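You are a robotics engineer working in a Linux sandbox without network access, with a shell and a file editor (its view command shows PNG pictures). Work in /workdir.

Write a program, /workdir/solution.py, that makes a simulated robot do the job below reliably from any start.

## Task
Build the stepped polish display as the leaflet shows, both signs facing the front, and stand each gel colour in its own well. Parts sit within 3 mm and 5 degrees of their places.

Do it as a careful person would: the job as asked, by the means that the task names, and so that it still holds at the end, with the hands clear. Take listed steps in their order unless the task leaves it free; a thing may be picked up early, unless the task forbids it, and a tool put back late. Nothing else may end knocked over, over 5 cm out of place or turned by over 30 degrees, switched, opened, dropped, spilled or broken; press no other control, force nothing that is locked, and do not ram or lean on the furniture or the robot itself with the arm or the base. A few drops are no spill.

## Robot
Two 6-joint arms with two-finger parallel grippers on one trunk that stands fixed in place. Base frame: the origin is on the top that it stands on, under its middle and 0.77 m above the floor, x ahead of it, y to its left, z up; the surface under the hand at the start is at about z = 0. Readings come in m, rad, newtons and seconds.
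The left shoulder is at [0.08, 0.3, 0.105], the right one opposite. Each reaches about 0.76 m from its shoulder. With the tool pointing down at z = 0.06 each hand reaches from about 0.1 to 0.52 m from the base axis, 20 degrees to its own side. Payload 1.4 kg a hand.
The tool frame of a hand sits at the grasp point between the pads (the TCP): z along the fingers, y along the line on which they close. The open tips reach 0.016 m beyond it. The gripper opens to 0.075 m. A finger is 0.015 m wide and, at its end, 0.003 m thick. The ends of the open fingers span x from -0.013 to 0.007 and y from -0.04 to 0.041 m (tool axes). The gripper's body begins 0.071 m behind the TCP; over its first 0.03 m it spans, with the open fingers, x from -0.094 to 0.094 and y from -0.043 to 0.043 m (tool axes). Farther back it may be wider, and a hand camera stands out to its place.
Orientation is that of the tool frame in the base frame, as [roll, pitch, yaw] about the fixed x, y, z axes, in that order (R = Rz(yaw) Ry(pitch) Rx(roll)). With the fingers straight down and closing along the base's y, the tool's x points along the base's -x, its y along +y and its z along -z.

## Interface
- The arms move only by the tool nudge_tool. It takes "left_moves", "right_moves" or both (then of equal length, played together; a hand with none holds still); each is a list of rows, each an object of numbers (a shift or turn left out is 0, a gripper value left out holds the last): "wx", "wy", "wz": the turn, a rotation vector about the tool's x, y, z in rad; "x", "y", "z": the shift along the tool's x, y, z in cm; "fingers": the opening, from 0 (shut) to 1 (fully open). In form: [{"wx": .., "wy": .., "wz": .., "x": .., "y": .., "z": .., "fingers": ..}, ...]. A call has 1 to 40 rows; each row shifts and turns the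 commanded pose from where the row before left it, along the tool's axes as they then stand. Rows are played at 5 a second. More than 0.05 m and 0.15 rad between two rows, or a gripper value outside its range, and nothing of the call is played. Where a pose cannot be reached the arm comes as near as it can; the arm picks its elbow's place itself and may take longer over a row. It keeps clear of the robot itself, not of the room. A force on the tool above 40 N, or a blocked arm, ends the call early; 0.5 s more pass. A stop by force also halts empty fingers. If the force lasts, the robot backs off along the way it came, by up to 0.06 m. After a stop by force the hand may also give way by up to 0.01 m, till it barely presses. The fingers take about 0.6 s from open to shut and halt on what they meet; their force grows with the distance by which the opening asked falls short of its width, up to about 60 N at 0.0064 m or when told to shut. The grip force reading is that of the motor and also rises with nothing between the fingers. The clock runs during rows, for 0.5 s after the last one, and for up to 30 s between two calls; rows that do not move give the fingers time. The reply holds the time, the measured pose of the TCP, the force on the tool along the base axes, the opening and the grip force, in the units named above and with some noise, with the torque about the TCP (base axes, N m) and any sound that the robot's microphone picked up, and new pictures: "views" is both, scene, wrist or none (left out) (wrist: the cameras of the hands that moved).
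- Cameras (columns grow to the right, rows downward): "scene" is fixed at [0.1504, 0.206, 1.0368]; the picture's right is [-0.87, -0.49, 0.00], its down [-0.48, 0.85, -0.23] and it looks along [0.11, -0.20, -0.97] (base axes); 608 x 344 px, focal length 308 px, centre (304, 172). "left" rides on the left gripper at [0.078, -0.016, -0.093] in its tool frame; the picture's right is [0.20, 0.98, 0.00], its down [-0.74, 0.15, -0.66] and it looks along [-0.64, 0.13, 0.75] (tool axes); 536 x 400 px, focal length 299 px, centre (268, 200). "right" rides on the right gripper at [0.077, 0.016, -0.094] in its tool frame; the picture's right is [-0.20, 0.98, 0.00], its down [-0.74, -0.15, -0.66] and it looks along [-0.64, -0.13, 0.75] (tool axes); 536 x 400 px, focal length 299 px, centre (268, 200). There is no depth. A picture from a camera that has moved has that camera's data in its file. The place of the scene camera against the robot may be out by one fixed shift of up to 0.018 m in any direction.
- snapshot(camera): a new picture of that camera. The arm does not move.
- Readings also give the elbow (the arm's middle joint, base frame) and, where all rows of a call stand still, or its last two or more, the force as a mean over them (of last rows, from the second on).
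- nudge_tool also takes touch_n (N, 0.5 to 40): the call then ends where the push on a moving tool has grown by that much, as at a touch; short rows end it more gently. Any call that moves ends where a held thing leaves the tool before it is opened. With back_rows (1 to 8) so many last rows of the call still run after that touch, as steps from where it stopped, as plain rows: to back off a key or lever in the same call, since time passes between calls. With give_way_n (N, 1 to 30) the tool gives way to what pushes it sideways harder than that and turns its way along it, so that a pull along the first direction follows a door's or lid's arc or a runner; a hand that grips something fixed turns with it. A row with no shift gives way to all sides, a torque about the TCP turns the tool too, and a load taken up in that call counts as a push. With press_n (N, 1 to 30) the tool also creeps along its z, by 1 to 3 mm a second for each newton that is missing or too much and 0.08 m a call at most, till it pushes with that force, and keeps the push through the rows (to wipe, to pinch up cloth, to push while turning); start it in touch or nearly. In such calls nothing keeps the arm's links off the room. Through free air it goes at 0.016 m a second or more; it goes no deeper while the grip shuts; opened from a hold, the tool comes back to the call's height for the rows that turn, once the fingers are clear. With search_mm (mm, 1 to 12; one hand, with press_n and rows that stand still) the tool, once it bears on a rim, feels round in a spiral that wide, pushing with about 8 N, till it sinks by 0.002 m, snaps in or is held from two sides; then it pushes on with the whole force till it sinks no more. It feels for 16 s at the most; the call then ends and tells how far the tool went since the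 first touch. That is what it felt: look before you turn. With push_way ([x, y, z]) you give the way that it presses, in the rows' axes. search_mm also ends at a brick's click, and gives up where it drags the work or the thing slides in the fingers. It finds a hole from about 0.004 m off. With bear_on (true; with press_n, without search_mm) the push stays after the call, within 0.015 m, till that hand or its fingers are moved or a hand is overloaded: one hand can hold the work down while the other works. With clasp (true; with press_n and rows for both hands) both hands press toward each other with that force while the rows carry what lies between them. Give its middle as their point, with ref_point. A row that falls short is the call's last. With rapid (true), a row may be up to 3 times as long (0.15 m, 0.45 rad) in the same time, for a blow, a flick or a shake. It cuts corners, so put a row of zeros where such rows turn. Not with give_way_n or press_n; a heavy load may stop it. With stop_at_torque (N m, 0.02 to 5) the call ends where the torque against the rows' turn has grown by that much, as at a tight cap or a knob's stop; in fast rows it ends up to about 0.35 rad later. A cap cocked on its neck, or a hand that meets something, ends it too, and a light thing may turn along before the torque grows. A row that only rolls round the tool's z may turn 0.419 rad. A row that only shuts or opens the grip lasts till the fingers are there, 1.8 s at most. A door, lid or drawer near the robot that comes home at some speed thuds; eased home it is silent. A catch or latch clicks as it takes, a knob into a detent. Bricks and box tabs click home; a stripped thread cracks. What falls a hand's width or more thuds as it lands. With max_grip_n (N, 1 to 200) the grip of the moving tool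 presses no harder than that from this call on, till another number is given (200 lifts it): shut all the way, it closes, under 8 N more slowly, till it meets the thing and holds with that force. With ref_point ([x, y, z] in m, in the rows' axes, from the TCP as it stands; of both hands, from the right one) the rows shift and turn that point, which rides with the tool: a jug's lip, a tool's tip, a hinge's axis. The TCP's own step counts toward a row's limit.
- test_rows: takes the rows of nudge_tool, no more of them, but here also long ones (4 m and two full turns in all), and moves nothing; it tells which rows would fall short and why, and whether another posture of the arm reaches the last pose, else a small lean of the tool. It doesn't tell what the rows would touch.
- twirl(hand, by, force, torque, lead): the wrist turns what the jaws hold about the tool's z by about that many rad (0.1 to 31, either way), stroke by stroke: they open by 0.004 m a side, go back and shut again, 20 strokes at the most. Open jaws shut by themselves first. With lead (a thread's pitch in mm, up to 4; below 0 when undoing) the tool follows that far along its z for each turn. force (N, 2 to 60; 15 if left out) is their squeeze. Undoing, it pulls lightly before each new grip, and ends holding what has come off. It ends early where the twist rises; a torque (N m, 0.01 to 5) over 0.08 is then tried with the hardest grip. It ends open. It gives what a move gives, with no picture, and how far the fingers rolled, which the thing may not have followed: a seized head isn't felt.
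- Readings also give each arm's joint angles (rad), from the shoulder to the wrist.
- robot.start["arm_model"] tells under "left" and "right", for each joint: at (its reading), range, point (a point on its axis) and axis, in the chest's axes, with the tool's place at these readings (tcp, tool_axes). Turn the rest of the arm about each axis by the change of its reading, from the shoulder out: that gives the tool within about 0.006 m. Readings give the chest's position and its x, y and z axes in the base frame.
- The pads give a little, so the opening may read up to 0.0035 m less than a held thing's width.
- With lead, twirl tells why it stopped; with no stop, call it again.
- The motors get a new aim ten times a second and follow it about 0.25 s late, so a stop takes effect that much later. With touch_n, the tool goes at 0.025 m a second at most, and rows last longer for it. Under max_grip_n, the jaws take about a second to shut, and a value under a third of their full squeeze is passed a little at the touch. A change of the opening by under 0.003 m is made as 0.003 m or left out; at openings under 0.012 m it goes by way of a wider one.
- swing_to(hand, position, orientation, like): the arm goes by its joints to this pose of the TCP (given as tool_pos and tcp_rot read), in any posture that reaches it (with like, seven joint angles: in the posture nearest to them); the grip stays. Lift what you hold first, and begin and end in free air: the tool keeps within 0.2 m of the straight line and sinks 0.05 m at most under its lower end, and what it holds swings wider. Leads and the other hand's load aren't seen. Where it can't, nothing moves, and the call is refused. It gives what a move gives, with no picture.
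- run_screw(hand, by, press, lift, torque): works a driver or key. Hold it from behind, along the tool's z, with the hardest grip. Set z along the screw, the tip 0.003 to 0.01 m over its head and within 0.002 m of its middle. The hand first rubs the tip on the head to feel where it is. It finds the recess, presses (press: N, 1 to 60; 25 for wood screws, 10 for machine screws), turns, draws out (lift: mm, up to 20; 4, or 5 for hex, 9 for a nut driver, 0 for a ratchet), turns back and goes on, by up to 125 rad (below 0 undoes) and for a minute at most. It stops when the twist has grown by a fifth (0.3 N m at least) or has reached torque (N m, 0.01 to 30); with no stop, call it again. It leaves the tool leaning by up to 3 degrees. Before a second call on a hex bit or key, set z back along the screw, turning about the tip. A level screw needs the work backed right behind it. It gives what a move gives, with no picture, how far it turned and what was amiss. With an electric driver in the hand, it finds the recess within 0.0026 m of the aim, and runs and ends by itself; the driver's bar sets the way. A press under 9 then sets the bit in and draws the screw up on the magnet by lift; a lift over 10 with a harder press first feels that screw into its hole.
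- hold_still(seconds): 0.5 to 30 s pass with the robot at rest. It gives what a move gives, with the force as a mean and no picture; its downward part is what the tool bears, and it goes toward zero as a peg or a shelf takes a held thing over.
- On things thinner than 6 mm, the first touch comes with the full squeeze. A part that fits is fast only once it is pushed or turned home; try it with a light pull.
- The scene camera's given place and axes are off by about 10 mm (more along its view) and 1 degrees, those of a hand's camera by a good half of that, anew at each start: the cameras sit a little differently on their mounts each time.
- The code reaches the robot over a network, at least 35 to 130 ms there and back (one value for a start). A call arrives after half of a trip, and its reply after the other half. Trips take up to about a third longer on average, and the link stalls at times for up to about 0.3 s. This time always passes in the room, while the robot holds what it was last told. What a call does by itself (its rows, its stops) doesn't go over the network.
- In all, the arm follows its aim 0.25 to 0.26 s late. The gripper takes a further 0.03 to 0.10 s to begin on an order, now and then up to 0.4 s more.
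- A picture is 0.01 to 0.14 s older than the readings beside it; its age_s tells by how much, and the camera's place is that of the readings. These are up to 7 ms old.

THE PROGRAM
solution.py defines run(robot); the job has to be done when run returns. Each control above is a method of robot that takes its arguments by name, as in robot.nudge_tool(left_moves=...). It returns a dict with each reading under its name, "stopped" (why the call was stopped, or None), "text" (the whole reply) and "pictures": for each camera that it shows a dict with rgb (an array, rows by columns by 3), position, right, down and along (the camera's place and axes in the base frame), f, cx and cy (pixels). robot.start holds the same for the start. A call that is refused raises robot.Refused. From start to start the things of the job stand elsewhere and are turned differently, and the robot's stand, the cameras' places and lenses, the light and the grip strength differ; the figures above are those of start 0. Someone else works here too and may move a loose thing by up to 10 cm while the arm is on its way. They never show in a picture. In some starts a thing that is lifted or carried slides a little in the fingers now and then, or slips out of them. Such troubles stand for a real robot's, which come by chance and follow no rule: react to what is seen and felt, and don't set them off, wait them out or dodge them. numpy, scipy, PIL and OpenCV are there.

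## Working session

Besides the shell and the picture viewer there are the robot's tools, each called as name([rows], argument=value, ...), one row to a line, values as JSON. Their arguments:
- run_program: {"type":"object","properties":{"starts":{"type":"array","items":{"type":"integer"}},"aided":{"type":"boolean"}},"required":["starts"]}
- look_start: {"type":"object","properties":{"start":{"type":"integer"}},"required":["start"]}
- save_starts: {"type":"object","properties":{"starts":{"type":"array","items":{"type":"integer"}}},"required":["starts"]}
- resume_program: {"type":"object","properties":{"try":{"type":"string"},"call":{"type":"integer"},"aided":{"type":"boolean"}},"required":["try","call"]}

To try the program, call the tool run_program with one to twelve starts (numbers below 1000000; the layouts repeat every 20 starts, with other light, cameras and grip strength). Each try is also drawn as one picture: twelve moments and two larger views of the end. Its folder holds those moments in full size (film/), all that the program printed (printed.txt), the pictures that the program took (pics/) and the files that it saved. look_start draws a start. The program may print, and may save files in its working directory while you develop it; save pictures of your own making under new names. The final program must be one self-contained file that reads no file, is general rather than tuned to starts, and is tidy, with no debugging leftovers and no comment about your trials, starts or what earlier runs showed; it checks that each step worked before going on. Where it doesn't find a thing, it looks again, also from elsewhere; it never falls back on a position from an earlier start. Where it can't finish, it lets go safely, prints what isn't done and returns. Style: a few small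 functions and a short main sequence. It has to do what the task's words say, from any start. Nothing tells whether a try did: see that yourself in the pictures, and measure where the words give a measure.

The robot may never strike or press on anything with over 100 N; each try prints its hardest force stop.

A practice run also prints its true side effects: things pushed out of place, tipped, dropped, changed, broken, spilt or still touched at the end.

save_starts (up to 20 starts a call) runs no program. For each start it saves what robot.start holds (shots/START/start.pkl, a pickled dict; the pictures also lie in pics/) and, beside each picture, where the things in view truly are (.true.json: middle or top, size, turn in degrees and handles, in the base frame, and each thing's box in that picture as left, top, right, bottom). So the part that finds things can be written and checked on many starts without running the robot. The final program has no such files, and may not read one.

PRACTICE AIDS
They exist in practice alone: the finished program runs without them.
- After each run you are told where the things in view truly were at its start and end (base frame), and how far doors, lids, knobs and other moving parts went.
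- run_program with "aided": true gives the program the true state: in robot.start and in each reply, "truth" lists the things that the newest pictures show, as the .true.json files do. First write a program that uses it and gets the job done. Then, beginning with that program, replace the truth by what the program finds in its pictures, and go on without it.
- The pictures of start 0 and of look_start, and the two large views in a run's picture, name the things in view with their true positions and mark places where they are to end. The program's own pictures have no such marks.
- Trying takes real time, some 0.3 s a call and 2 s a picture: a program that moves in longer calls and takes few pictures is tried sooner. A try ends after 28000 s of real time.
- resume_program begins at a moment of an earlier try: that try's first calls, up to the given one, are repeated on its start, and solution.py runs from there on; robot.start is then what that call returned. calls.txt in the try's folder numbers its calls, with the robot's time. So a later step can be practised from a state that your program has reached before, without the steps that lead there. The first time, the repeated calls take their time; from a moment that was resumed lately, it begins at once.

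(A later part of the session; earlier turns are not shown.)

```bash
cd /workdir; cat src/d_*.py src/e_*.py src/f_*.py
```

```text
# ---------------------------------------------------------------- moving

def tool_reading(reply, name):
    rotation = Rotation.from_euler("xyz", reply[name + "_tcp_rot"]).as_matrix()
    return pose(1000 * np.array(reply[name + "_tool_pos"]), rotation)


def frame(position, axes):
    return pose(1000 * np.array(position), Rotation.from_matrix(np.transpose(axes)).as_matrix())


def camera_reading(picture):
    return frame(picture["position"], [picture["right"], picture["down"], picture["along"]])


class Arm(Body):
    """An arm; as a body it is the true pose of its tool, as far as that is known."""

    def __init__(self, robot, name):
        super().__init__(np.eye(4))
        self.robot, self.name, self.side = robot, name, 1 if name == "left" else -1
        start, joints = robot.start, [0, 1, 3, 4, 5, 6]
        model, chest = start["arm_model"][name], np.array([0, 0, .105])
        self.rest, self.limits = np.array(model["at"])[joints], np.array(model["range"])[joints]
        self.pivots, self.axes = 1000 * (np.array(model["point"])[joints] + chest), np.array(model["axis"])[joints]
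        self.rest_pose = frame(model["tcp"] + chest, model["tool_axes"])
        self.command = tool_reading(start, name)
        self.mount = inv(self.command) @ camera_reading(start["pictures"][name])
        self.camera = Body(self.mount, parent=self)
        self.fingers = [Body(np.eye(4), shape=shape, parent=self) for shape in FINGERS]
        self.gripper = self.fingers + [Body(np.eye(4), shape=WRIST, parent=self),
                                       Body(np.eye(4), shape=CAMERA, parent=self.camera)]
        self.middle = self.solve(tool(340, 300 * self.side, 70))[0]
        self.angles, self.lead, self.expected = self.rest, np.zeros(6), self.local
        self.load = self.grasped = None
        self.adopt(np.zeros(18))
        self.read(start)

    def adopt(self, errors):
        """Take on errors of the joints, the stand and the flange, given in their usual spreads."""
        self.errors, self.bias = errors, errors[:6] * [.8, .4, .5, 2.2, 1.7, 2.8] * DEG
        self.flange = moved(np.eye(4), errors[6:12] * spread((.6, .6, 1.5), (.25, .15, .1)))
        tip = rot((errors[12:15] * [.35, .4, .05] - [0, .45, 0]) * DEG)
        drift = self.forward(self.middle)[0][:3, 3] - tip @ self.forward(self.middle + self.bias)[0][:3, 3]
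        self.stand = pose(drift + errors[15:] * [1.6, 1.4, 1], tip)

    def truly(self, angles):
        return self.stand @ self.forward(angles + self.bias)[0] @ self.flange

    def motors(self, T):
        """The motor angles that bring the tool truly to T, and how far they keep from their limits."""
        angles, solved = self.solve(inv(self.stand) @ T @ inv(self.flange))
        angles = angles - self.bias
        return angles, (np.c_[angles, -angles] - self.limits * [1, -1]).min() if solved else -1

    def forward(self, angles):
        T, pivots, axes = np.eye(4), [], []
        for pivot, axis, angle in zip(self.pivots, self.axes, angles - self.rest):
            pivots.append(apply(T, pivot))
            axes.append(T[:3, :3] @ axis)
            turn = rot(axis * angle)
            T = T @ pose(pivot - turn @ pivot, turn)
        T = T @ self.rest_pose
        return T, np.c_[np.cross(axes, T[:3, 3] - pivots) / 200, axes].T, pivots

    def bearing(self, T):
        x, y = T[:2, 3] - self.pivots[0, :2]
        return np.arctan2(y, x) / DEG

    def solve(self, T):
        """The joint angles for a tool pose, and whether there are any."""
        angles = self.rest + [self.bearing(T) * DEG * self.axes[0, 2], 0, 0, 0, 0, 0]
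        angles[5] += heading(inv(self.forward(angles)[0]) @ T) * DEG * self.axes[5] @ self.rest_pose[:3, 2]
        for _ in range(40):
            now, jacobian, _ = self.forward(angles)
            miss = (offset(now, T).reshape(2, 3) @ now[:3, :3].T / [[200], [1]]).ravel()
            if abs(miss).max() < 1e-5:
                return angles, True
            step = np.linalg.solve(jacobian.T @ jacobian + 1e-4 * np.eye(6), jacobian.T @ miss)
            angles = angles + step * min(1, .4 / abs(step).max())
        return angles, False

    def locate(self, reading):
        """Take a new reading, keeping the correction that the last pictures gave."""
        correction = self.local @ inv(self.expected)
        self.reading, self.angles = reading, self.solve(reading)[0]
        self.expected = self.truly(self.angles)
        self.local = correction @ self.expected

    def read(self, reply):
        self.locate(tool_reading(reply, self.name))
        self.width = 1000 * reply[self.name + "_width"]
        self.force = np.array(reply[self.name + "_contact_force"])
        for body, side in zip(self.fingers, (-1, 1)):
            body.local = at(y=side * self.width / 2)

    def aim(self, T):
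        """The command that should bring the tool truly to T."""
        return self.forward(self.motors(self.expected @ inv(self.local) @ T)[0] + self.lead)[0]

    def learn(self, gain=.6):
        """Lead the joints by more of what they trail their command."""
        lag = self.solve(self.command)[0] - self.angles
        self.lead = np.clip(self.lead + gain * (lag - self.lead), -.09, .09)

    def rows(self, commands):
        twists = [offset(a, b) for a, b in zip([self.command] + commands, commands)]
        return [dict(zip(("x", "y", "z", "wx", "wy", "wz"), map(float, t / [10, 10, 10, 1, 1, 1]))) for t in twists]

    def play(self, commands, opening=None):
        for first in range(0, len(commands), 40):
            rows = self.rows(commands[first:first + 40])
            if opening is not None:
                rows[0]["fingers"] = min(opening / 75, 1)
            reply = self.robot.nudge_tool(**{self.name + "_moves": rows})
            self.read(reply)
            self.command = commands[first:first + 40][-1]
            trouble = reply["stopped"] or reply.get(self.name + " hand out of reach, approached as far as the arm can")
            if trouble:
                LOG('TROUBLE', self.name, trouble[:200], P(self.reading), P(self.command))
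                self.resume()
                raise Failed(f"the {self.name} arm did not get there: {trouble}")

    def resume(self):
        """Make the place where the arm stopped its commanded pose."""
        self.command, self.lead = self.reading, np.zeros(6)
        with contextlib.suppress(self.robot.Refused):
            self.read(self.robot.swing_to(hand=self.name, position=(self.reading[:3, 3] / 1000).tolist(),
                                          orientation=Rotation.from_matrix(self.reading[:3, :3]).as_euler("xyz").tolist()))

    def line(self, start, end, pace):
        """Evenly spaced commands along a straight line, pace mm apart at most."""
        twist = offset(start, end)
        count = int(max(norm(twist[:3]) / pace, norm(twist[3:]) / min(.12, pace / 150))) + 1
        return [moved(start, twist * k / count) for k in range(1, count + 1)]

    def arc(self, *stops):
        """Tool poses that turn all joints evenly from one set of angles to the next, easing in and out."""
        path = []
        for a, b in zip(stops, stops[1:]):
            for count in itertools.count(max(2, int(abs(b - a).max() / .2))):
                shares = np.linspace(0, 1, count + 1)
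                angles = a + np.outer(shares - .1 * np.sin(2 * np.pi * shares), b - a)
                poses = [self.forward(q)[0] for q in angles]
                twists = np.array([offset(p, q) for p, q in zip(poses, poses[1:])])
                if norm(twists[:, :3], axis=1).max() < 40 and norm(twists[:, 3:], axis=1).max() < .145:
                    break
            path += poses[1:]
        return path

    def way(self, goals):
        return self.arc(self.solve(self.command)[0], *[self.motors(goal)[0] for goal in goals])

    def can_reach(self, goals):
        """Whether the robot itself finds these poses in reach, one after the other."""
        commands = self.way(goals[:1])[2::3] + [self.forward(self.motors(goal)[0])[0] for goal in goals]
        text = self.robot.test_rows(**{self.name + "_moves": self.rows(commands)})["text"]
        LOG('TEST', text[:300], P(commands[-1])) if text != 'every row is in reach' else 0
        return "every row is in reach" in text.lower()

    def cloud(self, opening):
        """Points all over the hand, in the tool's axes."""
        return np.vstack([FINGERS[0].cloud - [0, opening / 2, 0], FINGERS[1].cloud + [0, opening / 2, 0],
                          WRIST.cloud, apply(self.camera.local, CAMERA.cloud)])

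    def travel(self, *goals, opening=None):
        """Swing through free air by way of these poses."""
        self.local, self.lead, path = self.expected, np.zeros(6), self.way(goals)
        self.play(path + path[-1:], opening)

    def slide(self, goal, pace=10, opening=None):
        self.play(self.line(self.command, self.aim(goal), pace), opening)

    def settle(self, goal, tolerance=.5, tries=4, pace=6):
        """Work against the joints' friction until the tool is at the goal."""
        for _ in range(tries):
            miss = offset(goal, self.local).reshape(2, 3) @ goal[:3, :3].T * [[1, 1, .4], [80, 80, 80]]
            if norm(miss) < tolerance:
                break
            self.slide(goal, pace)
            self.learn()

    def relax(self):
        """Stop pressing on whatever the hand touches."""
        self.lead = np.zeros(6)
        self.play(self.line(self.command, self.reading, 5))

    def grip(self, opening):
        self.play([self.command] * 3, opening)

    def recall(self, picture, blockers=()):
        """Take the pose that the arm had for this picture."""
        self.locate(camera_reading(picture) @ inv(self.mount))
        return Shot(picture, self.camera, self.gripper[:3] + list(blockers))

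    def still(self, picture):
        """A shot that stays where it was taken when the arm moves on."""
        return self.recall(picture).fix_to(Body(self.pose, self.doubt))

    def picture(self):
        """A picture taken at rest."""
        for _ in range(3):
            picture, before = self.robot.snapshot(camera=self.name)["pictures"][self.name], self.reading
            self.locate(camera_reading(picture) @ inv(self.mount))
            if norm(offset(before, self.reading)[:3]) < .4:
                break
        return picture

    def shot(self, blockers=()):
        return self.recall(self.picture(), blockers)


# ---------------------------------------------------------------- getting to know the arms

def calibrate_camera(arm, pictures):
    """Find where the camera sits on the hand, from the open fingers that all its pictures share."""
    mean = dict(pictures[0], rgb=np.mean([picture["rgb"] for picture in pictures], axis=0))
    shot = Shot(mean, arm.camera, [])
    snap([shot], arm.camera, arm.fingers, grid(*[span(21, 1.5)] * 3), 2)
    arm.camera.doubt = spread(5, .35)
    fit([shot], arm.fingers, (6, 4, 3, 2, 2))
    arm.camera.doubt = np.zeros(6)
    if min(body.support for body in arm.fingers) < .5:
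        raise Failed(f"the {arm.name} camera does not show its fingers")


def calibrate_joints(sightings):
    """Fit the arms' errors to sightings (arm, angles, base seen from the tool); gives the base's pose."""
    arms = list(dict.fromkeys(arm for arm, _, _ in sightings))

    def soften(misses):
        return (misses / (1 + (misses ** 2).mean(-1, keepdims=True) / 6) ** .4).ravel()

    def cost(x):
        own, bases = x.reshape(len(arms), 21), {}
        for arm, values in zip(arms, own):
            arm.adopt(values[3:])
            bases[arm] = at(*values[:2], 0, values[2])
        misses = [offset(bases[arm], arm.truly(angles) @ seen) for arm, angles, seen in sightings]
        return np.r_[soften(misses / spread(.7, .17)), soften(2 * (own[0, :3] - own[-1, :3]) * [1, 1, 3]),
                     own[:, 3:].ravel()]

    guesses = [arm.truly(angles) @ seen for arm, angles, seen in sightings]
    guess = min(guesses, key=lambda T: sum(min(norm(offset(T, U) / spread(3, 1)), 30) for U in guesses))
    x = np.ravel([np.r_[guess[:2, 3], heading(guess), arm.errors] for arm in arms])
    x = least_squares(cost, x, max_nfev=25).x
    cost(x)
    return at(*x[-21:-19], 0, x[-19])


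def calibrate(views):
    """Find the base in these views (arm, picture) and the arms' errors with it; None unless the views agree."""
    sightings, base = {}, None
    for anywhere in (True, False, False):
        for k, (arm, picture) in enumerate(views):
            if k not in sightings:
                shot = arm.recall(picture)
                for thing in find_base(shot)[:1] if anywhere or base is None else [Body(base, spread(15, 3), BASE)]:
                    if hone([shot], thing, 15, () if anywhere else (.6, -.6)) > .92 and thing.seen > 300:
                        sightings[k] = arm, arm.angles, inv(arm.pose) @ thing.pose
        if sightings:
            base = calibrate_joints(list(sightings.values()))
    misses = [norm(offset(base, arm.truly(angles) @ seen)[:3]) for arm, angles, seen in sightings.values()]
    seen_by = [arm for arm, _, _ in sightings.values()]
    LOG('calibration', np.array(misses))
    return base if min(seen_by.count(arm) for arm, _ in views) > 2 and max(misses) < 6 else None


def find_base(shot, doubt=spread(25, 5)):
    places = grid(np.arange(130, 460, 6), span(160, 6), [0])
    return search([shot], BASE, places, np.arange(-180, 180, 4.), doubt, 5, 6)


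# ---------------------------------------------------------------- finding a way

class Cell:
    """The arms and all that is known of the things on the table."""

    def __init__(self, robot):
        self.left, self.right = self.arms = Arm(robot, "left"), Arm(robot, "right")
        self.base, self.lane, self.loose, self.built, self.vacated = None, None, [], {}, []

    @property
    def things(self):
        return [thing for thing in [self.base, *self.built.values(), *self.loose] if thing]

    @property
    def display(self):
        return [self.base, *self.built.values()]

    def other(self, arm):
        return self.right if arm is self.left else self.left

    def without(self, *bodies):
        return [thing for thing in self.things if thing not in bodies]

    def lacks(self, kind):
        return kind.count - sum(thing.shape is kind.shape for thing in self.things)

    def shot(self, arm):
        return arm.shot(self.things + self.other(arm).gripper)


def clearances(cloud, poses, things):
    """How near these points of a hand come to the table, the robot and the things at each pose, up to 20 mm."""
    things = things + [Body(at(80, y), shape=SHOULDER) for y in (-300, 300)]
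    placed = [(inv(thing.pose), thing.shape, apply(thing.pose, thing.shape.corners)) for thing in things]
    boxes = np.array([(corners.min(0) - 20, corners.max(0) + 20) for _, _, corners in placed])
    for T in poses:
        points = apply(T, cloud)
        near = ((boxes[:, 0] < points.max(0)) & (boxes[:, 1] > points.min(0))).all(1)
        yield min([20, points[:, 2].min()] + [shape.distance(apply(back, points))
                                              for back, shape, _ in itertools.compress(placed, near)])


def rate(arm, poses, opening, obstacles, least=2):
    """How awkward these poses are for the arm: infinite if out of reach or too near to something."""
    slack = min(arm.motors(T)[1] for T in poses)
    room = min(clearances(arm.cloud(opening), poses, obstacles)) if slack > .02 + .01 * least else least
    return -min(slack / .2, 1) - 2 * min(room / 10, 1) if room > least else np.inf


def choose(cell, options):
    """The plan of the cheapest option (cost, arm, poses, plan) that the robot finds in reach; the other arm parks."""
    for cost, arm, poses, plan in sorted(options, key=lambda option: option[0])[:12]:
        if cost < np.inf:
            park(cell, cell.other(arm))
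            if arm.can_reach(poses):
                LOG('chose', arm.name, cost, P(poses[-1]))
                return plan


def raised(arm, T, rise, back):
    """The pose higher and nearer to the arm's foot, leaning as much more as its reach needs."""
    T = pose(up(rise)[:3, 3] + back * (arm.pivots[0] - T[:3, 3]) * [1, 1, 0]) @ T
    for lean in (0, 10, 20, 30):
        leaning = moved(T, [0, 0, 0, 0, -lean * DEG, 0])
        if arm.motors(leaning)[1] > .04:
            break
    return leaning


def go(cell, arm, goal, opening=None):
    """Swing to the goal by the shortest of several ways that keeps the hand and its load clear."""
    cloud = arm.cloud(max(arm.width, opening or 0))
    if arm.load:
        cloud = np.vstack([cloud] + [apply(inv(arm.pose) @ up(-sag) @ arm.load.pose, arm.load.shape.cloud)
                                     for sag in (0, 10)])
    obstacles, ends = cell.without(arm.load) + cell.other(arm).gripper, (arm.expected, goal)
    rooms, best, way = list(clearances(cloud, ends, obstacles)), -7, None
    detours = [(0, 0), (30, 0), (60, 0), (100, 0), (30, .25), (70, .25), (120, .25), (150, 0), (60, .45), (150, .4)]
    for pair in sorted(itertools.product(detours, repeat=2), key=lambda pair: np.sum(np.multiply(pair, [1, 300]))):
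        stops = [raised(arm, T, *detour) for T, detour in zip(ends, pair) if detour[0]] + [goal]
        solved = [arm.motors(T) for T in stops]
        if min(slack for _, slack in solved) <= 0:
            continue
        angles, margin = [arm.angles] + [q for q, _ in solved], np.inf
        poses = [arm.truly(q) for a, b in zip(angles, angles[1:])
                 for q in np.linspace(a, b, int(50 * abs(b - a).max()) + 2)]
        for T, room in zip(poses, clearances(cloud, poses, obstacles)):
            wanted = min(15, *[r - 1 + .15 * norm((T - end)[:3, 3]) for r, end in zip(rooms, ends)])
            margin = min(margin, room - wanted if room > min(3, min(rooms) - 1) else -np.inf)
            if margin <= best:
                break
        if margin > best:
            best, way = margin, stops
        if best >= 0:
            break
    LOG('go', arm.name, P(ends[0]), P(goal), best, np.round(rooms)) if best < 0 else 0
    if way is None:
        raise Failed(f"no free way for the {arm.name} hand")
    arm.travel(*way, opening=opening)


def mirrored(arm, x, y, z, yaw, lean):
    """A pose of the left hand, or its mirror image for the right one."""
    return tool(x, arm.side * y, z, -arm.side * yaw, lean)


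def park(cell, arm, place=None):
    """Have the hand wait at this place, or else on its own side."""
    place = mirrored(arm, 230, 300, 200, 10, 22) if place is None else place
    if norm(offset(arm.pose, place) / spread(25, 8)) > 1:
        go(cell, arm, place, None if arm.load else 75)


def view_from(cell, views, opening):
    """A shot from the handiest of these poses, by either free hand."""
    plan = choose(cell, [(rate(arm, [T], opening, cell.things) + .01 * k, arm, [T], (arm, T))
                         for k, T in enumerate(views) for arm in cell.arms if not arm.load])
    if not plan:
        raise Failed("no hand can look there")
    go(cell, *plan, opening)
    return cell.shot(plan[0])
```

```bash
cd /workdir; cat src/g_*.py src/h_*.py
```

```text
# ---------------------------------------------------------------- the kinds of parts, and finding them

@dataclasses.dataclass
class Feel:
    """One step of feeling a part into its seat."""
    end: int  # 1 for the end that is far from the camera, -1 for the near one
    rim: float  # height over the seat at which that end may catch
    start: tuple  # where it begins, along and across the part; SAME is where the last step left the far end
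    search: tuple = None  # how widely it pecks, along and across; without this it slides along


@dataclasses.dataclass
class Kind:
    shape: Shape
    count: int
    floor: float  # height of its foot while it is loose
    yaws: np.ndarray  # turns to search for
    turns: tuple  # turns that leave it as it was
    grasps: list  # poses of the hand on it, each with a cost
    width: float  # of the closed hand
    opening: float
    half: float  # from its middle to the ends that are felt in
    feels: list
    loose: np.ndarray  # doubt of its pose while loose
    snug: np.ndarray  # and once seated
    play: tuple = (2, 2, 2)  # and of its slide along and down the jaws and its pivot in them, where pictures tell
    slope: float = 7  # how much higher the near end is held
    shy: float = 0  # how far it keeps to the front on its way down
    spare: float = 0  # how much wider the hand opens to fetch it
    trust: float = .6  # the share of its edges that a picture must show

    @property
    def depth(self):
        return self.feels[0].rim


SAME = np.nan
LYING, FALLEN = spread((8, 8, 0), (0, 0, 2.5)), spread((8, 8, 6), (8, 5, 2.5))
PANELS = Kind(PANEL, 2, floor=4, yaws=np.arange(0, 360, 5.), turns=(0,),
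              grasps=[(tool(0, -13, 38, 90, 30), 0), (tool(0, -11, 48, 90, 30), .6), (tool(0, 22, 58, 90, 45), 1.2)],
              width=5.5, opening=22, half=80, slope=8,
              feels=[Feel(1, 10, (-3, 0), (.3, 1)), Feel(-1, 10, (3.5, SAME), (0, 1))],
              loose=spread((8, 8, .3), (.1, 3, 2.5)), snug=spread(.25, (.1, 2, .15)))
SHELVES = Kind(SHELF, 3, floor=12, yaws=np.arange(0, 180, 4.), turns=(0, 180),
               grasps=[(tool(x, 0, 19, 0, lean), .02 * abs(x) + .01 * lean)
                       for x in (-21, 0, 21, 42, 63) for lean in (0, 12, 24)],
               width=41.5, opening=54, half=95, shy=8,
               feels=[Feel(1, 16, (0, 0), (1, 1)), Feel(-1, 16, (SAME, SAME), (1, 1))],
               loose=LYING, snug=spread((.8, .3, .2), (.3, .1, .15)))
HEADERS = Kind(HEADER, 1, floor=4, yaws=np.arange(0, 180, 3.), turns=(0,),
               grasps=[(tool(0, 0, 46, yaw, lean), .08 * lean) for yaw in (0, 180) for lean in (25, 35, 39)],
               width=3.5, opening=20, spare=6, half=95, play=(.24, 2, 2), slope=5.5,
               feels=[Feel(1, 30, (0, 4), (1.5, 0)), Feel(-1, 30, (SAME, 4), (1.2, 0)),
                      Feel(1, 20, (0, 0), (0, 1.3)), Feel(-1, 20, (0, SAME), (0, 1.3)),
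                      Feel(1, 10, (0, SAME)), Feel(-1, 10, (SAME, SAME))],
               loose=spread((8, 8, .3), (3, .1, 2.5)), snug=spread((.7, .3, .2), (1.5, .1, .15)))
PRICES = Kind(PRICE, 1, floor=4, yaws=np.arange(0, 180, 6.), turns=(0,),
              grasps=[(tool(0, 0, 32, yaw, lean), .01 * lean) for yaw in (0, 180) for lean in (0, 12, 24)],
              width=3.5, opening=14, spare=12, half=40, play=(1, 0, 0), slope=6, shy=7.5, trust=.45,
              feels=[Feel(1, 10, (-4, 0), (.3, 1)), Feel(-1, 10, (3.5, SAME), (0, 1))],
              loose=spread((8, 8, .3), (3, .1, 2.5)), snug=spread(.3, (1, .3, .4)))
BOTTLES = Kind(BOTTLE, 12, floor=4, yaws=np.zeros(1), turns=range(0, 360, 15),
               grasps=[(tool(0, 0, 60, 0, lean), .1 * abs(lean - 30)) for lean in (0, 28, 35)],
               width=16.5, opening=34, half=14, slope=0, shy=4, trust=.5,
               feels=[Feel(1, 12, (0, 0), (1, 1))],
               loose=spread((6, 6, .5), 0), snug=spread(.6, (.5, .5, 0)))
SIDE_VIEWS = ((260, 170, 230, 26, -105), (260, 210, 230, 26, -70), (260, 370, 230, 26, -105),
              (200, 450, 230, 26, 105), (270, 330, 230, 26, 80), (230, 300, 215, 18, 0))
MIDDLE_VIEWS = ((195, 125, 215, 20, 0), (190, 130, 215, 26, 100), (190, 200, 215, 32, 115), (150, 200, 215, 32, 25))


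def showing(shot, thing, spots):
    """The pixels of those spots of the thing that nothing else hides."""
    points = apply(thing.pose, spots)
    return shot.index(points[shot.in_view(points, skip=thing)])


def lettering(shots, sign):
    """How much lettering the pictures show on the sign's front, less that on its back."""
    total = 0
    for shot in shots:
        eye = apply(inv(sign.pose), shot.camera.pose[:3, 3])
        letters = shot.coloured(is_lettered)[showing(shot, sign, sign.shape.looks[is_lettered])]
        total -= (letters - .2).sum() * eye[1] / norm(eye)
    return total


def colour_misses(shots, bottle, names):
    """How unlike each of the named colours the bottle looks."""
    spots = grid((-3, 3), (-3, 3), (20, 28, 50, 58, 66))
    pixels = np.vstack([shot.image[showing(shot, bottle, spots)] for shot in shots])
    seen = np.median(pixels, 0) if len(pixels) else np.full(3, 128)
    return [norm(np.log((seen + 15) / np.add(COLOURS[name], 15))) ** 2 for name in names]


def overlaps(cell, thing, gap):
    """Whether the middle of this thing is within the gap of a known one."""
    middle = apply(thing.pose, [thing.shape.cloud.mean(0)])
    return any(other.shape.distance(apply(inv(other.pose), middle)) < gap for other in cell.things)


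def identify(cell, shots, side):
    """Add the loose things that these shots show on one side of the table."""
    known, hands = cell.things, [shot.blockers for shot in shots]
    for kind in (PANELS, SHELVES, BOTTLES, HEADERS, PRICES):
        wanted, step = cell.lacks(kind), 4 if kind is BOTTLES else 6
        places = grid(np.arange(130, 520, step), side * np.arange(60, 660, step), [kind.floor])
        for thing in search(shots, kind.shape, places, kind.yaws, kind.loose, 3, wanted and wanted + 5):
            if wanted and thing.merit > .42 and not overlaps(cell, thing, 15):
                cell.loose.append(thing)
                wanted -= 1
        for shot, hand in zip(shots, hands):
            shot.blockers = hand + cell.things
    new = cell.without(*known)
    for thing in new:
        if is_lettered in thing.shape.looks and lettering(shots, thing) < 0:
            thing.local = thing.local @ at(yaw=180)
    bottles = [thing for thing in new if thing.shape is BOTTLE]
    names = [name for name in COLOURS if all(thing.colour != name for thing in known)]
    misses = np.reshape([colour_misses(shots, bottle, names) for bottle in bottles], (len(bottles), len(names)))
    for i, j in zip(*linear_sum_assignment(misses)):
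        bottles[i].colour = names[j]
    LOG('hues', _hues(misses, names)) if bottles else 0
    LOG('found', *['\n   %s %s %.2f' % (NAME(t), P(t.pose), t.merit) for t in new], shots=shots[:3], things=new)


def viewpoints(cell, arm, views, shift=0):
    """Bring the hand in turn to those of these views (x, y, z, lean, roll) that it can safely take up."""
    for x, y, z, lean, roll in views:
        place = at(x - abs(shift) / 2, arm.side * (y + shift), z)
        view = tool(*place[:3, 3], arm.bearing(place), lean) @ at(yaw=arm.side * roll)
        if not arm.load and rate(arm, [view], 75, cell.things) < -2:
            park(cell, cell.other(arm))
            go(cell, arm, view, 75)
            yield view


def take_stock(cell, arm, shift=0):
    """Look over this arm's side of the table from several places, and note afresh what is there."""
    shots = [arm.still(arm.picture()) for _ in viewpoints(cell, arm, SIDE_VIEWS, shift)]
    cell.loose = [thing for thing in cell.loose if thing.parent or thing.pose[1, 3] * arm.side < 0]
    identify(cell, shots, arm.side)


def find_fallen(cell):
    """Look everywhere for a shelf that may lie aslant: first away from the known things, then on them too."""
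    views, yaws = MIDDLE_VIEWS + SIDE_VIEWS[2:], np.arange(0, 180, 6)
    shots = [arm.still(arm.picture()) for arm in cell.arms for _ in viewpoints(cell, arm, views)]
    places = grid(np.arange(50, 400, 9), span(420, 9), np.arange(0, 110, 12))
    for shot in shots:
        shot.blockers += cell.without(cell.base)
    for depth in (900, 170):
        for shot in shots:
            shot.free = shot.clear_to(depth)
        hits, shown = np.sum([shot.gather(shot.coloured(is_rosy), places[:, None] + [0, 0, 16]) for shot in shots], 0)
        for shelf in search(shots, SHELF, places[hits > .6 * shown], yaws, FALLEN, 5, 8, span(27, 9)):
            if shelf.merit > .3 and hone(shots, shelf, 12, (1, -1, 2.5, -2.5)) > .78 and not overlaps(cell, shelf, 4):
                sunk = min(0, *clearances(SHELF.cloud, [shelf.pose], [cell.base]))
                shelf.local = up(-sunk) @ shelf.local
                cell.loose.append(shelf)
            LOG('fallen', depth, len(shots), P(shelf.pose), shelf.merit, shelf.support, shelf.seen, shots=shots[:3], things=[shelf])
            if not cell.lacks(SHELVES):
                return
    raise Missing("a shelf was not found right side up")


def find(cell, kind, colour):
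    """The loose parts of this kind, or those that lie astray; looks again and from elsewhere if none is known."""
    for shift, arm in itertools.product((0, -45, 45), cell.arms[::-1]):
        parts = [thing for thing in cell.loose if thing.shape is kind.shape and thing.colour == colour]
        if parts:
            return [part for part in parts if part.doubt is not kind.loose] or parts
        take_stock(cell, arm, shift)
    raise Missing("a part was not found standing anywhere")


def read_sign(cell, kind, sign):
    """Look at a sign's face, to learn where its ends are and which side is lettered."""
    views = [level(sign.pose) @ at(yaw=side + turn) @ tool(0, -back, z, 90, lean)
             for turn in (0, -30, 30) for side in (0, 180) for back, z, lean in ((35, 100, 25), (90, 65, 35))]
    shot = view_from(cell, views, 75)
    sign.doubt = np.maximum(sign.doubt, kind.loose)
    hone([shot], sign, 24)
    LOG('read', P(sign.pose), sign.support, sign.seen, lettering([shot], sign), shots=[shot], things=[sign])
    if sign.support < kind.trust:
        raise Failed("it is not where it was")
    if lettering([shot], sign) < 0:
        sign.local = sign.local @ at(yaw=180)
    sign.doubt = spread((kind.play[0], 2, .3), (1.5, .1, 1))


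# ---------------------------------------------------------------- taking and placing

def reach_for(cell, arm, thing, grasp, opening, trust=.6):
    """Bring the open hand down to the grasp, looking twice on the way; if it lands on the thing, try beside."""
    planned = thing.pose
    go(cell, arm, planned @ up(50) @ grasp, opening)
    for reach, rise in ((15, 26), (5, 20)):
        shot = cell.shot(arm)
        hone([shot], thing, reach)
        LOG('reach', P(thing.pose), thing.support, thing.seen, shots=[shot], things=[thing])
        if thing.support < trust or norm(offset(planned, thing.pose)[:3]) > 22:
            raise Failed("it is not where it was")
        arm.settle(thing.pose @ up(rise) @ grasp, 0, 1)
    for aside in (0, 1.5, -1.5, 3, -3):
        goal, over, clear = (thing.pose @ up(rise) @ grasp @ at(y=aside) for rise in (0, 15, 20))
        arm.settle(over, .8, 2)
        LOG('  over', offset(goal, arm.pose) / spread(1, 1))
        arm.slide(goal, 4)
        LOG('  down', offset(goal, arm.pose) / spread(1, 1))
        if (inv(thing.pose) @ arm.pose)[2, 3] < grasp[2, 3] + 5:
            return
        arm.slide(clear, 4)
    raise Failed("the fingers did not get round it")


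def take(arm, thing, grasp, width, opening, play=(2, 2, 2)):
    """Close the hand; the thing then rides in the jaws, where it can only slide and pivot between the pads."""
    arm.grip(0)
    slip = offset(thing.pose @ grasp, arm.pose)
    LOG('take', arm.width, slip / spread(1, 1))
    if abs(arm.width - width) > 3.2:
        arm.grip(opening)
        raise Failed("the fingers missed it")
    upright = inv(grasp) @ level(grasp)
    doubt = spread((play[0], .12, play[1]), (.15, play[2], .15))
    jaws = Body(moved(np.eye(4), -slip * [1, 0, 1, 0, 1, 0]) @ upright, doubt, parent=arm)
    thing.local, thing.doubt, thing.parent, thing.home = inv(grasp @ upright), np.zeros(6), jaws, None
    arm.load, arm.grasped = thing, (arm.pose, arm.width, opening)


def see_load(cell, arm):
    """Fit the held part, which may have slid and pivoted between the pads, until it rests; gives the last shot."""
    part, jaws = arm.load, arm.load.parent
    pivots = [np.r_[0, 0, 0, 0, angle * DEG, 0] for angle in sorted(span(16 * (jaws.doubt[4] > 0), 4), key=abs)]
    shifts = grid(span(6 * jaws.doubt[0], 1.5), [0], np.arange(-27, 7, 1.5) if jaws.doubt[2] else [0])
    for _ in range(3):
        shot, was = cell.shot(arm), jaws.local
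        best_fit([shot], [part], jaws, pivots, shifts, bonus=.13)
        LOG('held', part.support, part.seen, offset(was, jaws.local) / spread(1, 1), shots=[shot], things=[part])
        if norm(offset(was, jaws.local)[:3]) < 3:
            break
    return shot


def watch_load(cell, arm):
    """Learn from the other hand's view of it where the ends of a held sign are against the display."""
    other, part = cell.other(arm), arm.load
    park(cell, other, pose(cell.base.pose[:3, 3]) @ mirrored(other, -60, 110, 190, 15, 40))
    shot, seen = cell.shot(other), part.double(cell.base, spread((3, 0, 3), (0, 2, 0)))
    snap([shot], other, cell.display, grid(*[span(9, 1.5)] * 3), 2)
    fit([shot], cell.display)
    if best_fit([shot], [seen] + cell.display, seen, [np.zeros(6)], grid(span(9, 1), [0], span(9, 1))) > .7:
        LOG('watch', offset(part.pose, seen.pose) / spread(1, 1), [round(t.support, 2) for t in cell.display + [seen]], shots=[shot], things=cell.display + [seen])
        arm.local = holding(arm, seen.pose)


def let_go(arm, opening, doubt):
    """Open the hand; a side panel stays pressed down meanwhile, so that it does not tip in its slot."""
    if arm.load.shape is not PANEL:
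        arm.relax()
    arm.load.attach(None, doubt)
    arm.load = None
    arm.grip(opening)


def holding(arm, T):
    """The tool pose that brings the held thing to T."""
    return T @ inv(arm.load.pose) @ arm.pose


def displaced(seat, tip, far, near):
    """The pose that leaves a part's ends, at plus and minus tip, this far from their places."""
    return seat @ pose(np.add(far, near) / 2, rot(np.cross(tip, np.subtract(far, near)) / (2 * tip @ tip)))


def astray(part, seat, point):
    """How far this point of the part is from its place, in the seat's axes."""
    return apply(inv(seat) @ part.pose, point) - point


def sight(cell, arm, afresh=False):
    """Learn from the pictures where the held part is against the display."""
    shot, part, base = see_load(cell, arm), arm.load, cell.base
    was = base.local
    if afresh:
        align(shot, base, cell.display)
    fit([shot], cell.display + [part], (6, 4, 3, 2, 2))
    LOG('align', [round(t.support, 2) for t in cell.display + [part]], shots=[shot], things=cell.display + [part])
    if support(cell.display) < .5:
        raise Failed("the display is not where it was")
    if part.shape is HEADER:
        watch_load(cell, arm)
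    if not afresh:  # what has changed since is play in the arm
        arm.local, base.local = was @ inv(base.local) @ arm.local, was


def feel_in(cell, arm, kind, seat, tip, feel, spots):
    """Press one end of the held part on the rim at spot after spot until it sinks, looking in between."""
    def command(spot, height):
        far, near = np.r_[spot, height], np.r_[spot, height + kind.slope]
        if feel.end < 0:
            far, near = np.r_[astray(arm.load, seat(), tip)[:2], feel.rim - 6], far
            far = far + tip * (tip @ (near - far)) / (tip @ tip)
        return arm.aim(holding(arm, displaced(seat(), tip, far, near)))

    bias = np.zeros(2)
    for k, spot in enumerate(spots):
        lifted, pressed = command(spot + bias, feel.rim + 2.5), command(spot + bias, feel.rim - 4)
        if feel.search:
            arm.play(arm.line(arm.command, lifted, 4) + [lifted] + arm.line(lifted, pressed, 2.3))
        else:
            arm.play(arm.line(arm.command, pressed, 1) + [pressed])
        miss = astray(arm.load, seat(), feel.end * tip) - np.r_[spot, feel.rim]
        LOG('    peck', feel.end, feel.rim, miss + np.r_[spot, 0], spot, arm.force)
        if not -1.3 < miss[2] < 3:
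            return miss[2] < 0
        bias = np.clip(bias - .5 * miss[:2], -2, 2)
        if feel.search and k % 2 == 0:
            sight(cell, arm)
            LOG('      seen', astray(arm.load, seat(), feel.end * tip) - [0, 0, feel.rim])
    return False


def push_home(arm, seat, tip):
    """Press the held part down where it stands, harder and with more of a wiggle until it is home."""
    ends = np.array([astray(arm.load, seat, end) for end in (tip, -tip)]) * [1, 1, 0]
    for extra, wiggle, gap in ((2, 0, 1.2), (4, 0, 1.8), (6, 1.5, 2.5), (8, 2.5, 5)):
        goal = arm.aim(holding(arm, displaced(seat, tip, *ends - [0, 0, extra])))
        round_it = [pose(point) @ goal for point in circle(0, wiggle, 0, 8) if wiggle]
        arm.play(arm.line(arm.command, goal, 3) + round_it + [goal])
        LOG('  push', astray(arm.load, seat, tip), astray(arm.load, seat, -tip), arm.force)
        if max(astray(arm.load, seat, end)[2] for end in (tip, -tip)) < gap:
            return True
    return False


def sound(arm, seat, tip, spot, slope):
    """Learn how low a part hangs in the hand, by standing its far end on a surface at this spot."""
    def over(height):
        return holding(arm, up(height) @ displaced(seat, tip, spot, spot + [0, 0, slope]))

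    arm.settle(over(14), .8, 2)
    arm.slide(over(-8), 2.5)
    LOG('  sound', astray(arm.load, seat, tip) - spot, arm.force)
    arm.load.local = arm.load.local @ up(spot[2] - astray(arm.load, seat, tip)[2])
    arm.slide(over(7), 2.5)


def line_up(cell, arm, kind, seat, tip, start):
    """Bring the held part just over its seat, by sight."""
    front = -(inv(seat()) @ cell.base.pose)[:3, 1] * kind.shy
    for height, shyness, afresh in ((7, .3, True), (3, .05, False)):
        sight(cell, arm, afresh)
        LOG('   is', offset(seat(), arm.load.pose) / spread(1, 1))
        if afresh and not arm.load.parent.doubt[2]:
            sound(arm, seat(), tip, np.r_[start, kind.depth] + front, kind.slope)
        hover = np.r_[start, kind.depth + height] + shyness * front
        arm.settle(holding(arm, displaced(seat(), tip, hover, hover + [0, 0, kind.slope])), .6, 2)


def insert(cell, arm, kind, seat, scatter):
    """Line the held part up, feel its far end in, then its near end, and push it home."""
    facing = (inv(arm.load.pose) @ arm.pose)[:3, 0] * [-1, -1, 0]
    facing = facing / norm(facing)
    tip, axes, turns = kind.half * facing, np.array([facing[:2], [-facing[1], facing[0]]]), np.arange(16)
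    spiral = scatter * turns[:, None] ** .5 * np.c_[np.cos(2.4 * turns), np.sin(2.4 * turns)]
    to_and_fro = np.outer(np.r_[0:13:1.4, 13:-16:-1.4, -16:16:1.4], [1, 0])
    line_up(cell, arm, kind, seat, tip, kind.feels[0].start @ axes)
    for feel in kind.feels:
        start = np.where(np.isnan(feel.start), axes @ astray(arm.load, seat(), tip)[:2], feel.start)
        spots = start + (spiral * feel.search if feel.search else to_and_fro)
        if not feel_in(cell, arm, kind, seat, tip, feel, spots @ axes):
            return False
    return push_home(arm, seat(), tip)


def align(shot, base, mates):
    """Shift the display to where this shot shows it."""
    snap([shot], base, mates, grid(span(8, 1), span(8, 1), [0]), 2)


def approaches(arm, kind, T, grasp, rise, obstacles, least=2):
    """An option for each way round in which the hand can come down on a part at T."""
    for turn in kind.turns:
        poses = [T @ at(z=z, yaw=turn) @ grasp for z in (rise, rise / 2, 0)]
        twist = abs(wrap(heading(poses[0]) + 180 - arm.bearing(poses[0])))
        yield rate(arm, poses, kind.opening, obstacles, least) + (twist / 120) ** 2, arm, poses, at(yaw=turn)


def plan_grasp(cell, kind, parts, seat):
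    """The nearest and handiest of these parts, with an arm and a grasp that also suit the seat."""
    for arm in sorted(cell.arms, key=lambda arm: -arm.side * parts[0].pose[1, 3]):
        options = []
        for grasp, cost in kind.grasps:
            cost += min(way[0] for way in approaches(arm, kind, seat, grasp, kind.depth + 20, cell.without(*parts)))
            for part in parts if cost < np.inf else ():
                options += [(cost + own + .02 * part.pose[0, 3], arm, poses, (arm, part, turn, grasp))
                            for own, _, poses, turn in approaches(arm, kind, part.pose, grasp, 50, cell.without(part))]
        plan = choose(cell, options)
        if plan:
            return plan


def pick_up(cell, kind, arm, part, turn, grasp):
    loose = part.parent is None
    opening = kind.opening + kind.spare * loose
    part.local = part.local @ turn
    reach_for(cell, arm, part, grasp, opening, kind.trust)
    take(arm, part, grasp, kind.width, opening, kind.play)
    if loose:
        cell.vacated.append((kind.shape, level(part.pose)))
    arm.slide(up(16) @ arm.pose, 4)
    arm.slide(up(24) @ arm.pose)
    shot = see_load(cell, arm)
    LOG('colour', part.colour, sorted(zip(np.round(colour_misses([shot], part, COLOURS), 2), COLOURS))[:3]) if part.colour else 0
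    return arm


def free_spots(cell, kind, part):
    """Places where a shelf or a bottle can be put aside, the handiest first."""
    spots = [spot for shape, spot in cell.vacated if shape is kind.shape and kind in (SHELVES, BOTTLES)]
    spots += [cell.base.pose @ at(x, -138) for x in (65, 0, -65) if kind is BOTTLES]
    spots.sort(key=lambda spot: -norm(spot[:2, 3] - [80, -300]) if kind is BOTTLES else spot[0, 3])
    return [spot for spot in spots if min(clearances(part.shape.cloud, [up(13) @ spot], cell.without(part))) > 12]


def turn_for(cell, arm, kind, T, rise):
    """The way round in which the hand can best bring its load down to T, if there is one."""
    grasp = inv(arm.load.pose) @ arm.pose
    return choose(cell, approaches(arm, kind, T, grasp, rise, cell.without(arm.load), -1))


def set_down(cell, arm, kind, spots):
    """Stand the held part on the first of these spots that is in reach."""
    part = arm.load
    for spot in spots:
        turn = turn_for(cell, arm, kind, spot, 30)
        if turn is not None:
            go(cell, arm, holding(arm, up(30) @ spot @ turn))
            see_load(cell, arm)
            arm.settle(holding(arm, up(10) @ spot @ turn), 1, 2)
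            arm.slide(holding(arm, up(-1) @ spot @ turn), 3)
            let_go(arm, kind.opening, kind.loose)
            part.local = at(*part.pose[:2, 3], spot[2, 3], heading(part.pose))
            arm.slide(up(40) @ arm.pose, 8)
            return
    raise Failed("its place is out of reach")


def fetch(cell, kind, parts, seat):
    """Pick up one of these parts for the seat, moving it first if it lies awkwardly; gives the arm."""
    part = parts[0]
    if isinstance(kind.shape, Sign) and part.parent is None:
        read_sign(cell, kind, part)
    plan = plan_grasp(cell, kind, parts, seat)
    for spot in [] if plan else free_spots(cell, kind, part):
        move = plan_grasp(cell, kind, [part], spot)
        if move:
            set_down(cell, pick_up(cell, kind, *move), kind, [spot])
            plan = plan_grasp(cell, kind, [part], seat)
        if plan:
            break
    if not plan:
        raise Failed("no grasp fits")
    return pick_up(cell, kind, *plan)


def place(cell, arm, kind, seat):
    """Put the held part in its seat and let go."""
    part = arm.load
    turn = turn_for(cell, arm, kind, seat(), kind.depth + 20)
    if turn is None:
        set_down(cell, arm, kind, free_spots(cell, kind, part))
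        raise Failed("it has to be taken afresh")
    above = pose(cell.base.pose[:3, :3] @ [0, -kind.shy, kind.depth + 20])
    go(cell, arm, holding(arm, above @ seat() @ turn))
    for scatter in (.42, .6, .8):
        if insert(cell, arm, kind, lambda: seat() @ turn, scatter):
            let_go(arm, kind.opening, kind.loose)
            part.local = seat()
            arm.slide(up(kind.depth + 20) @ arm.pose, 8)
            return
        arm.slide(up(kind.depth + 10 - astray(part, seat(), np.zeros(3))[2]) @ arm.pose, 4)
        arm.slide(holding(arm, above @ seat() @ turn), 4)
    raise Failed("it did not go in")
```

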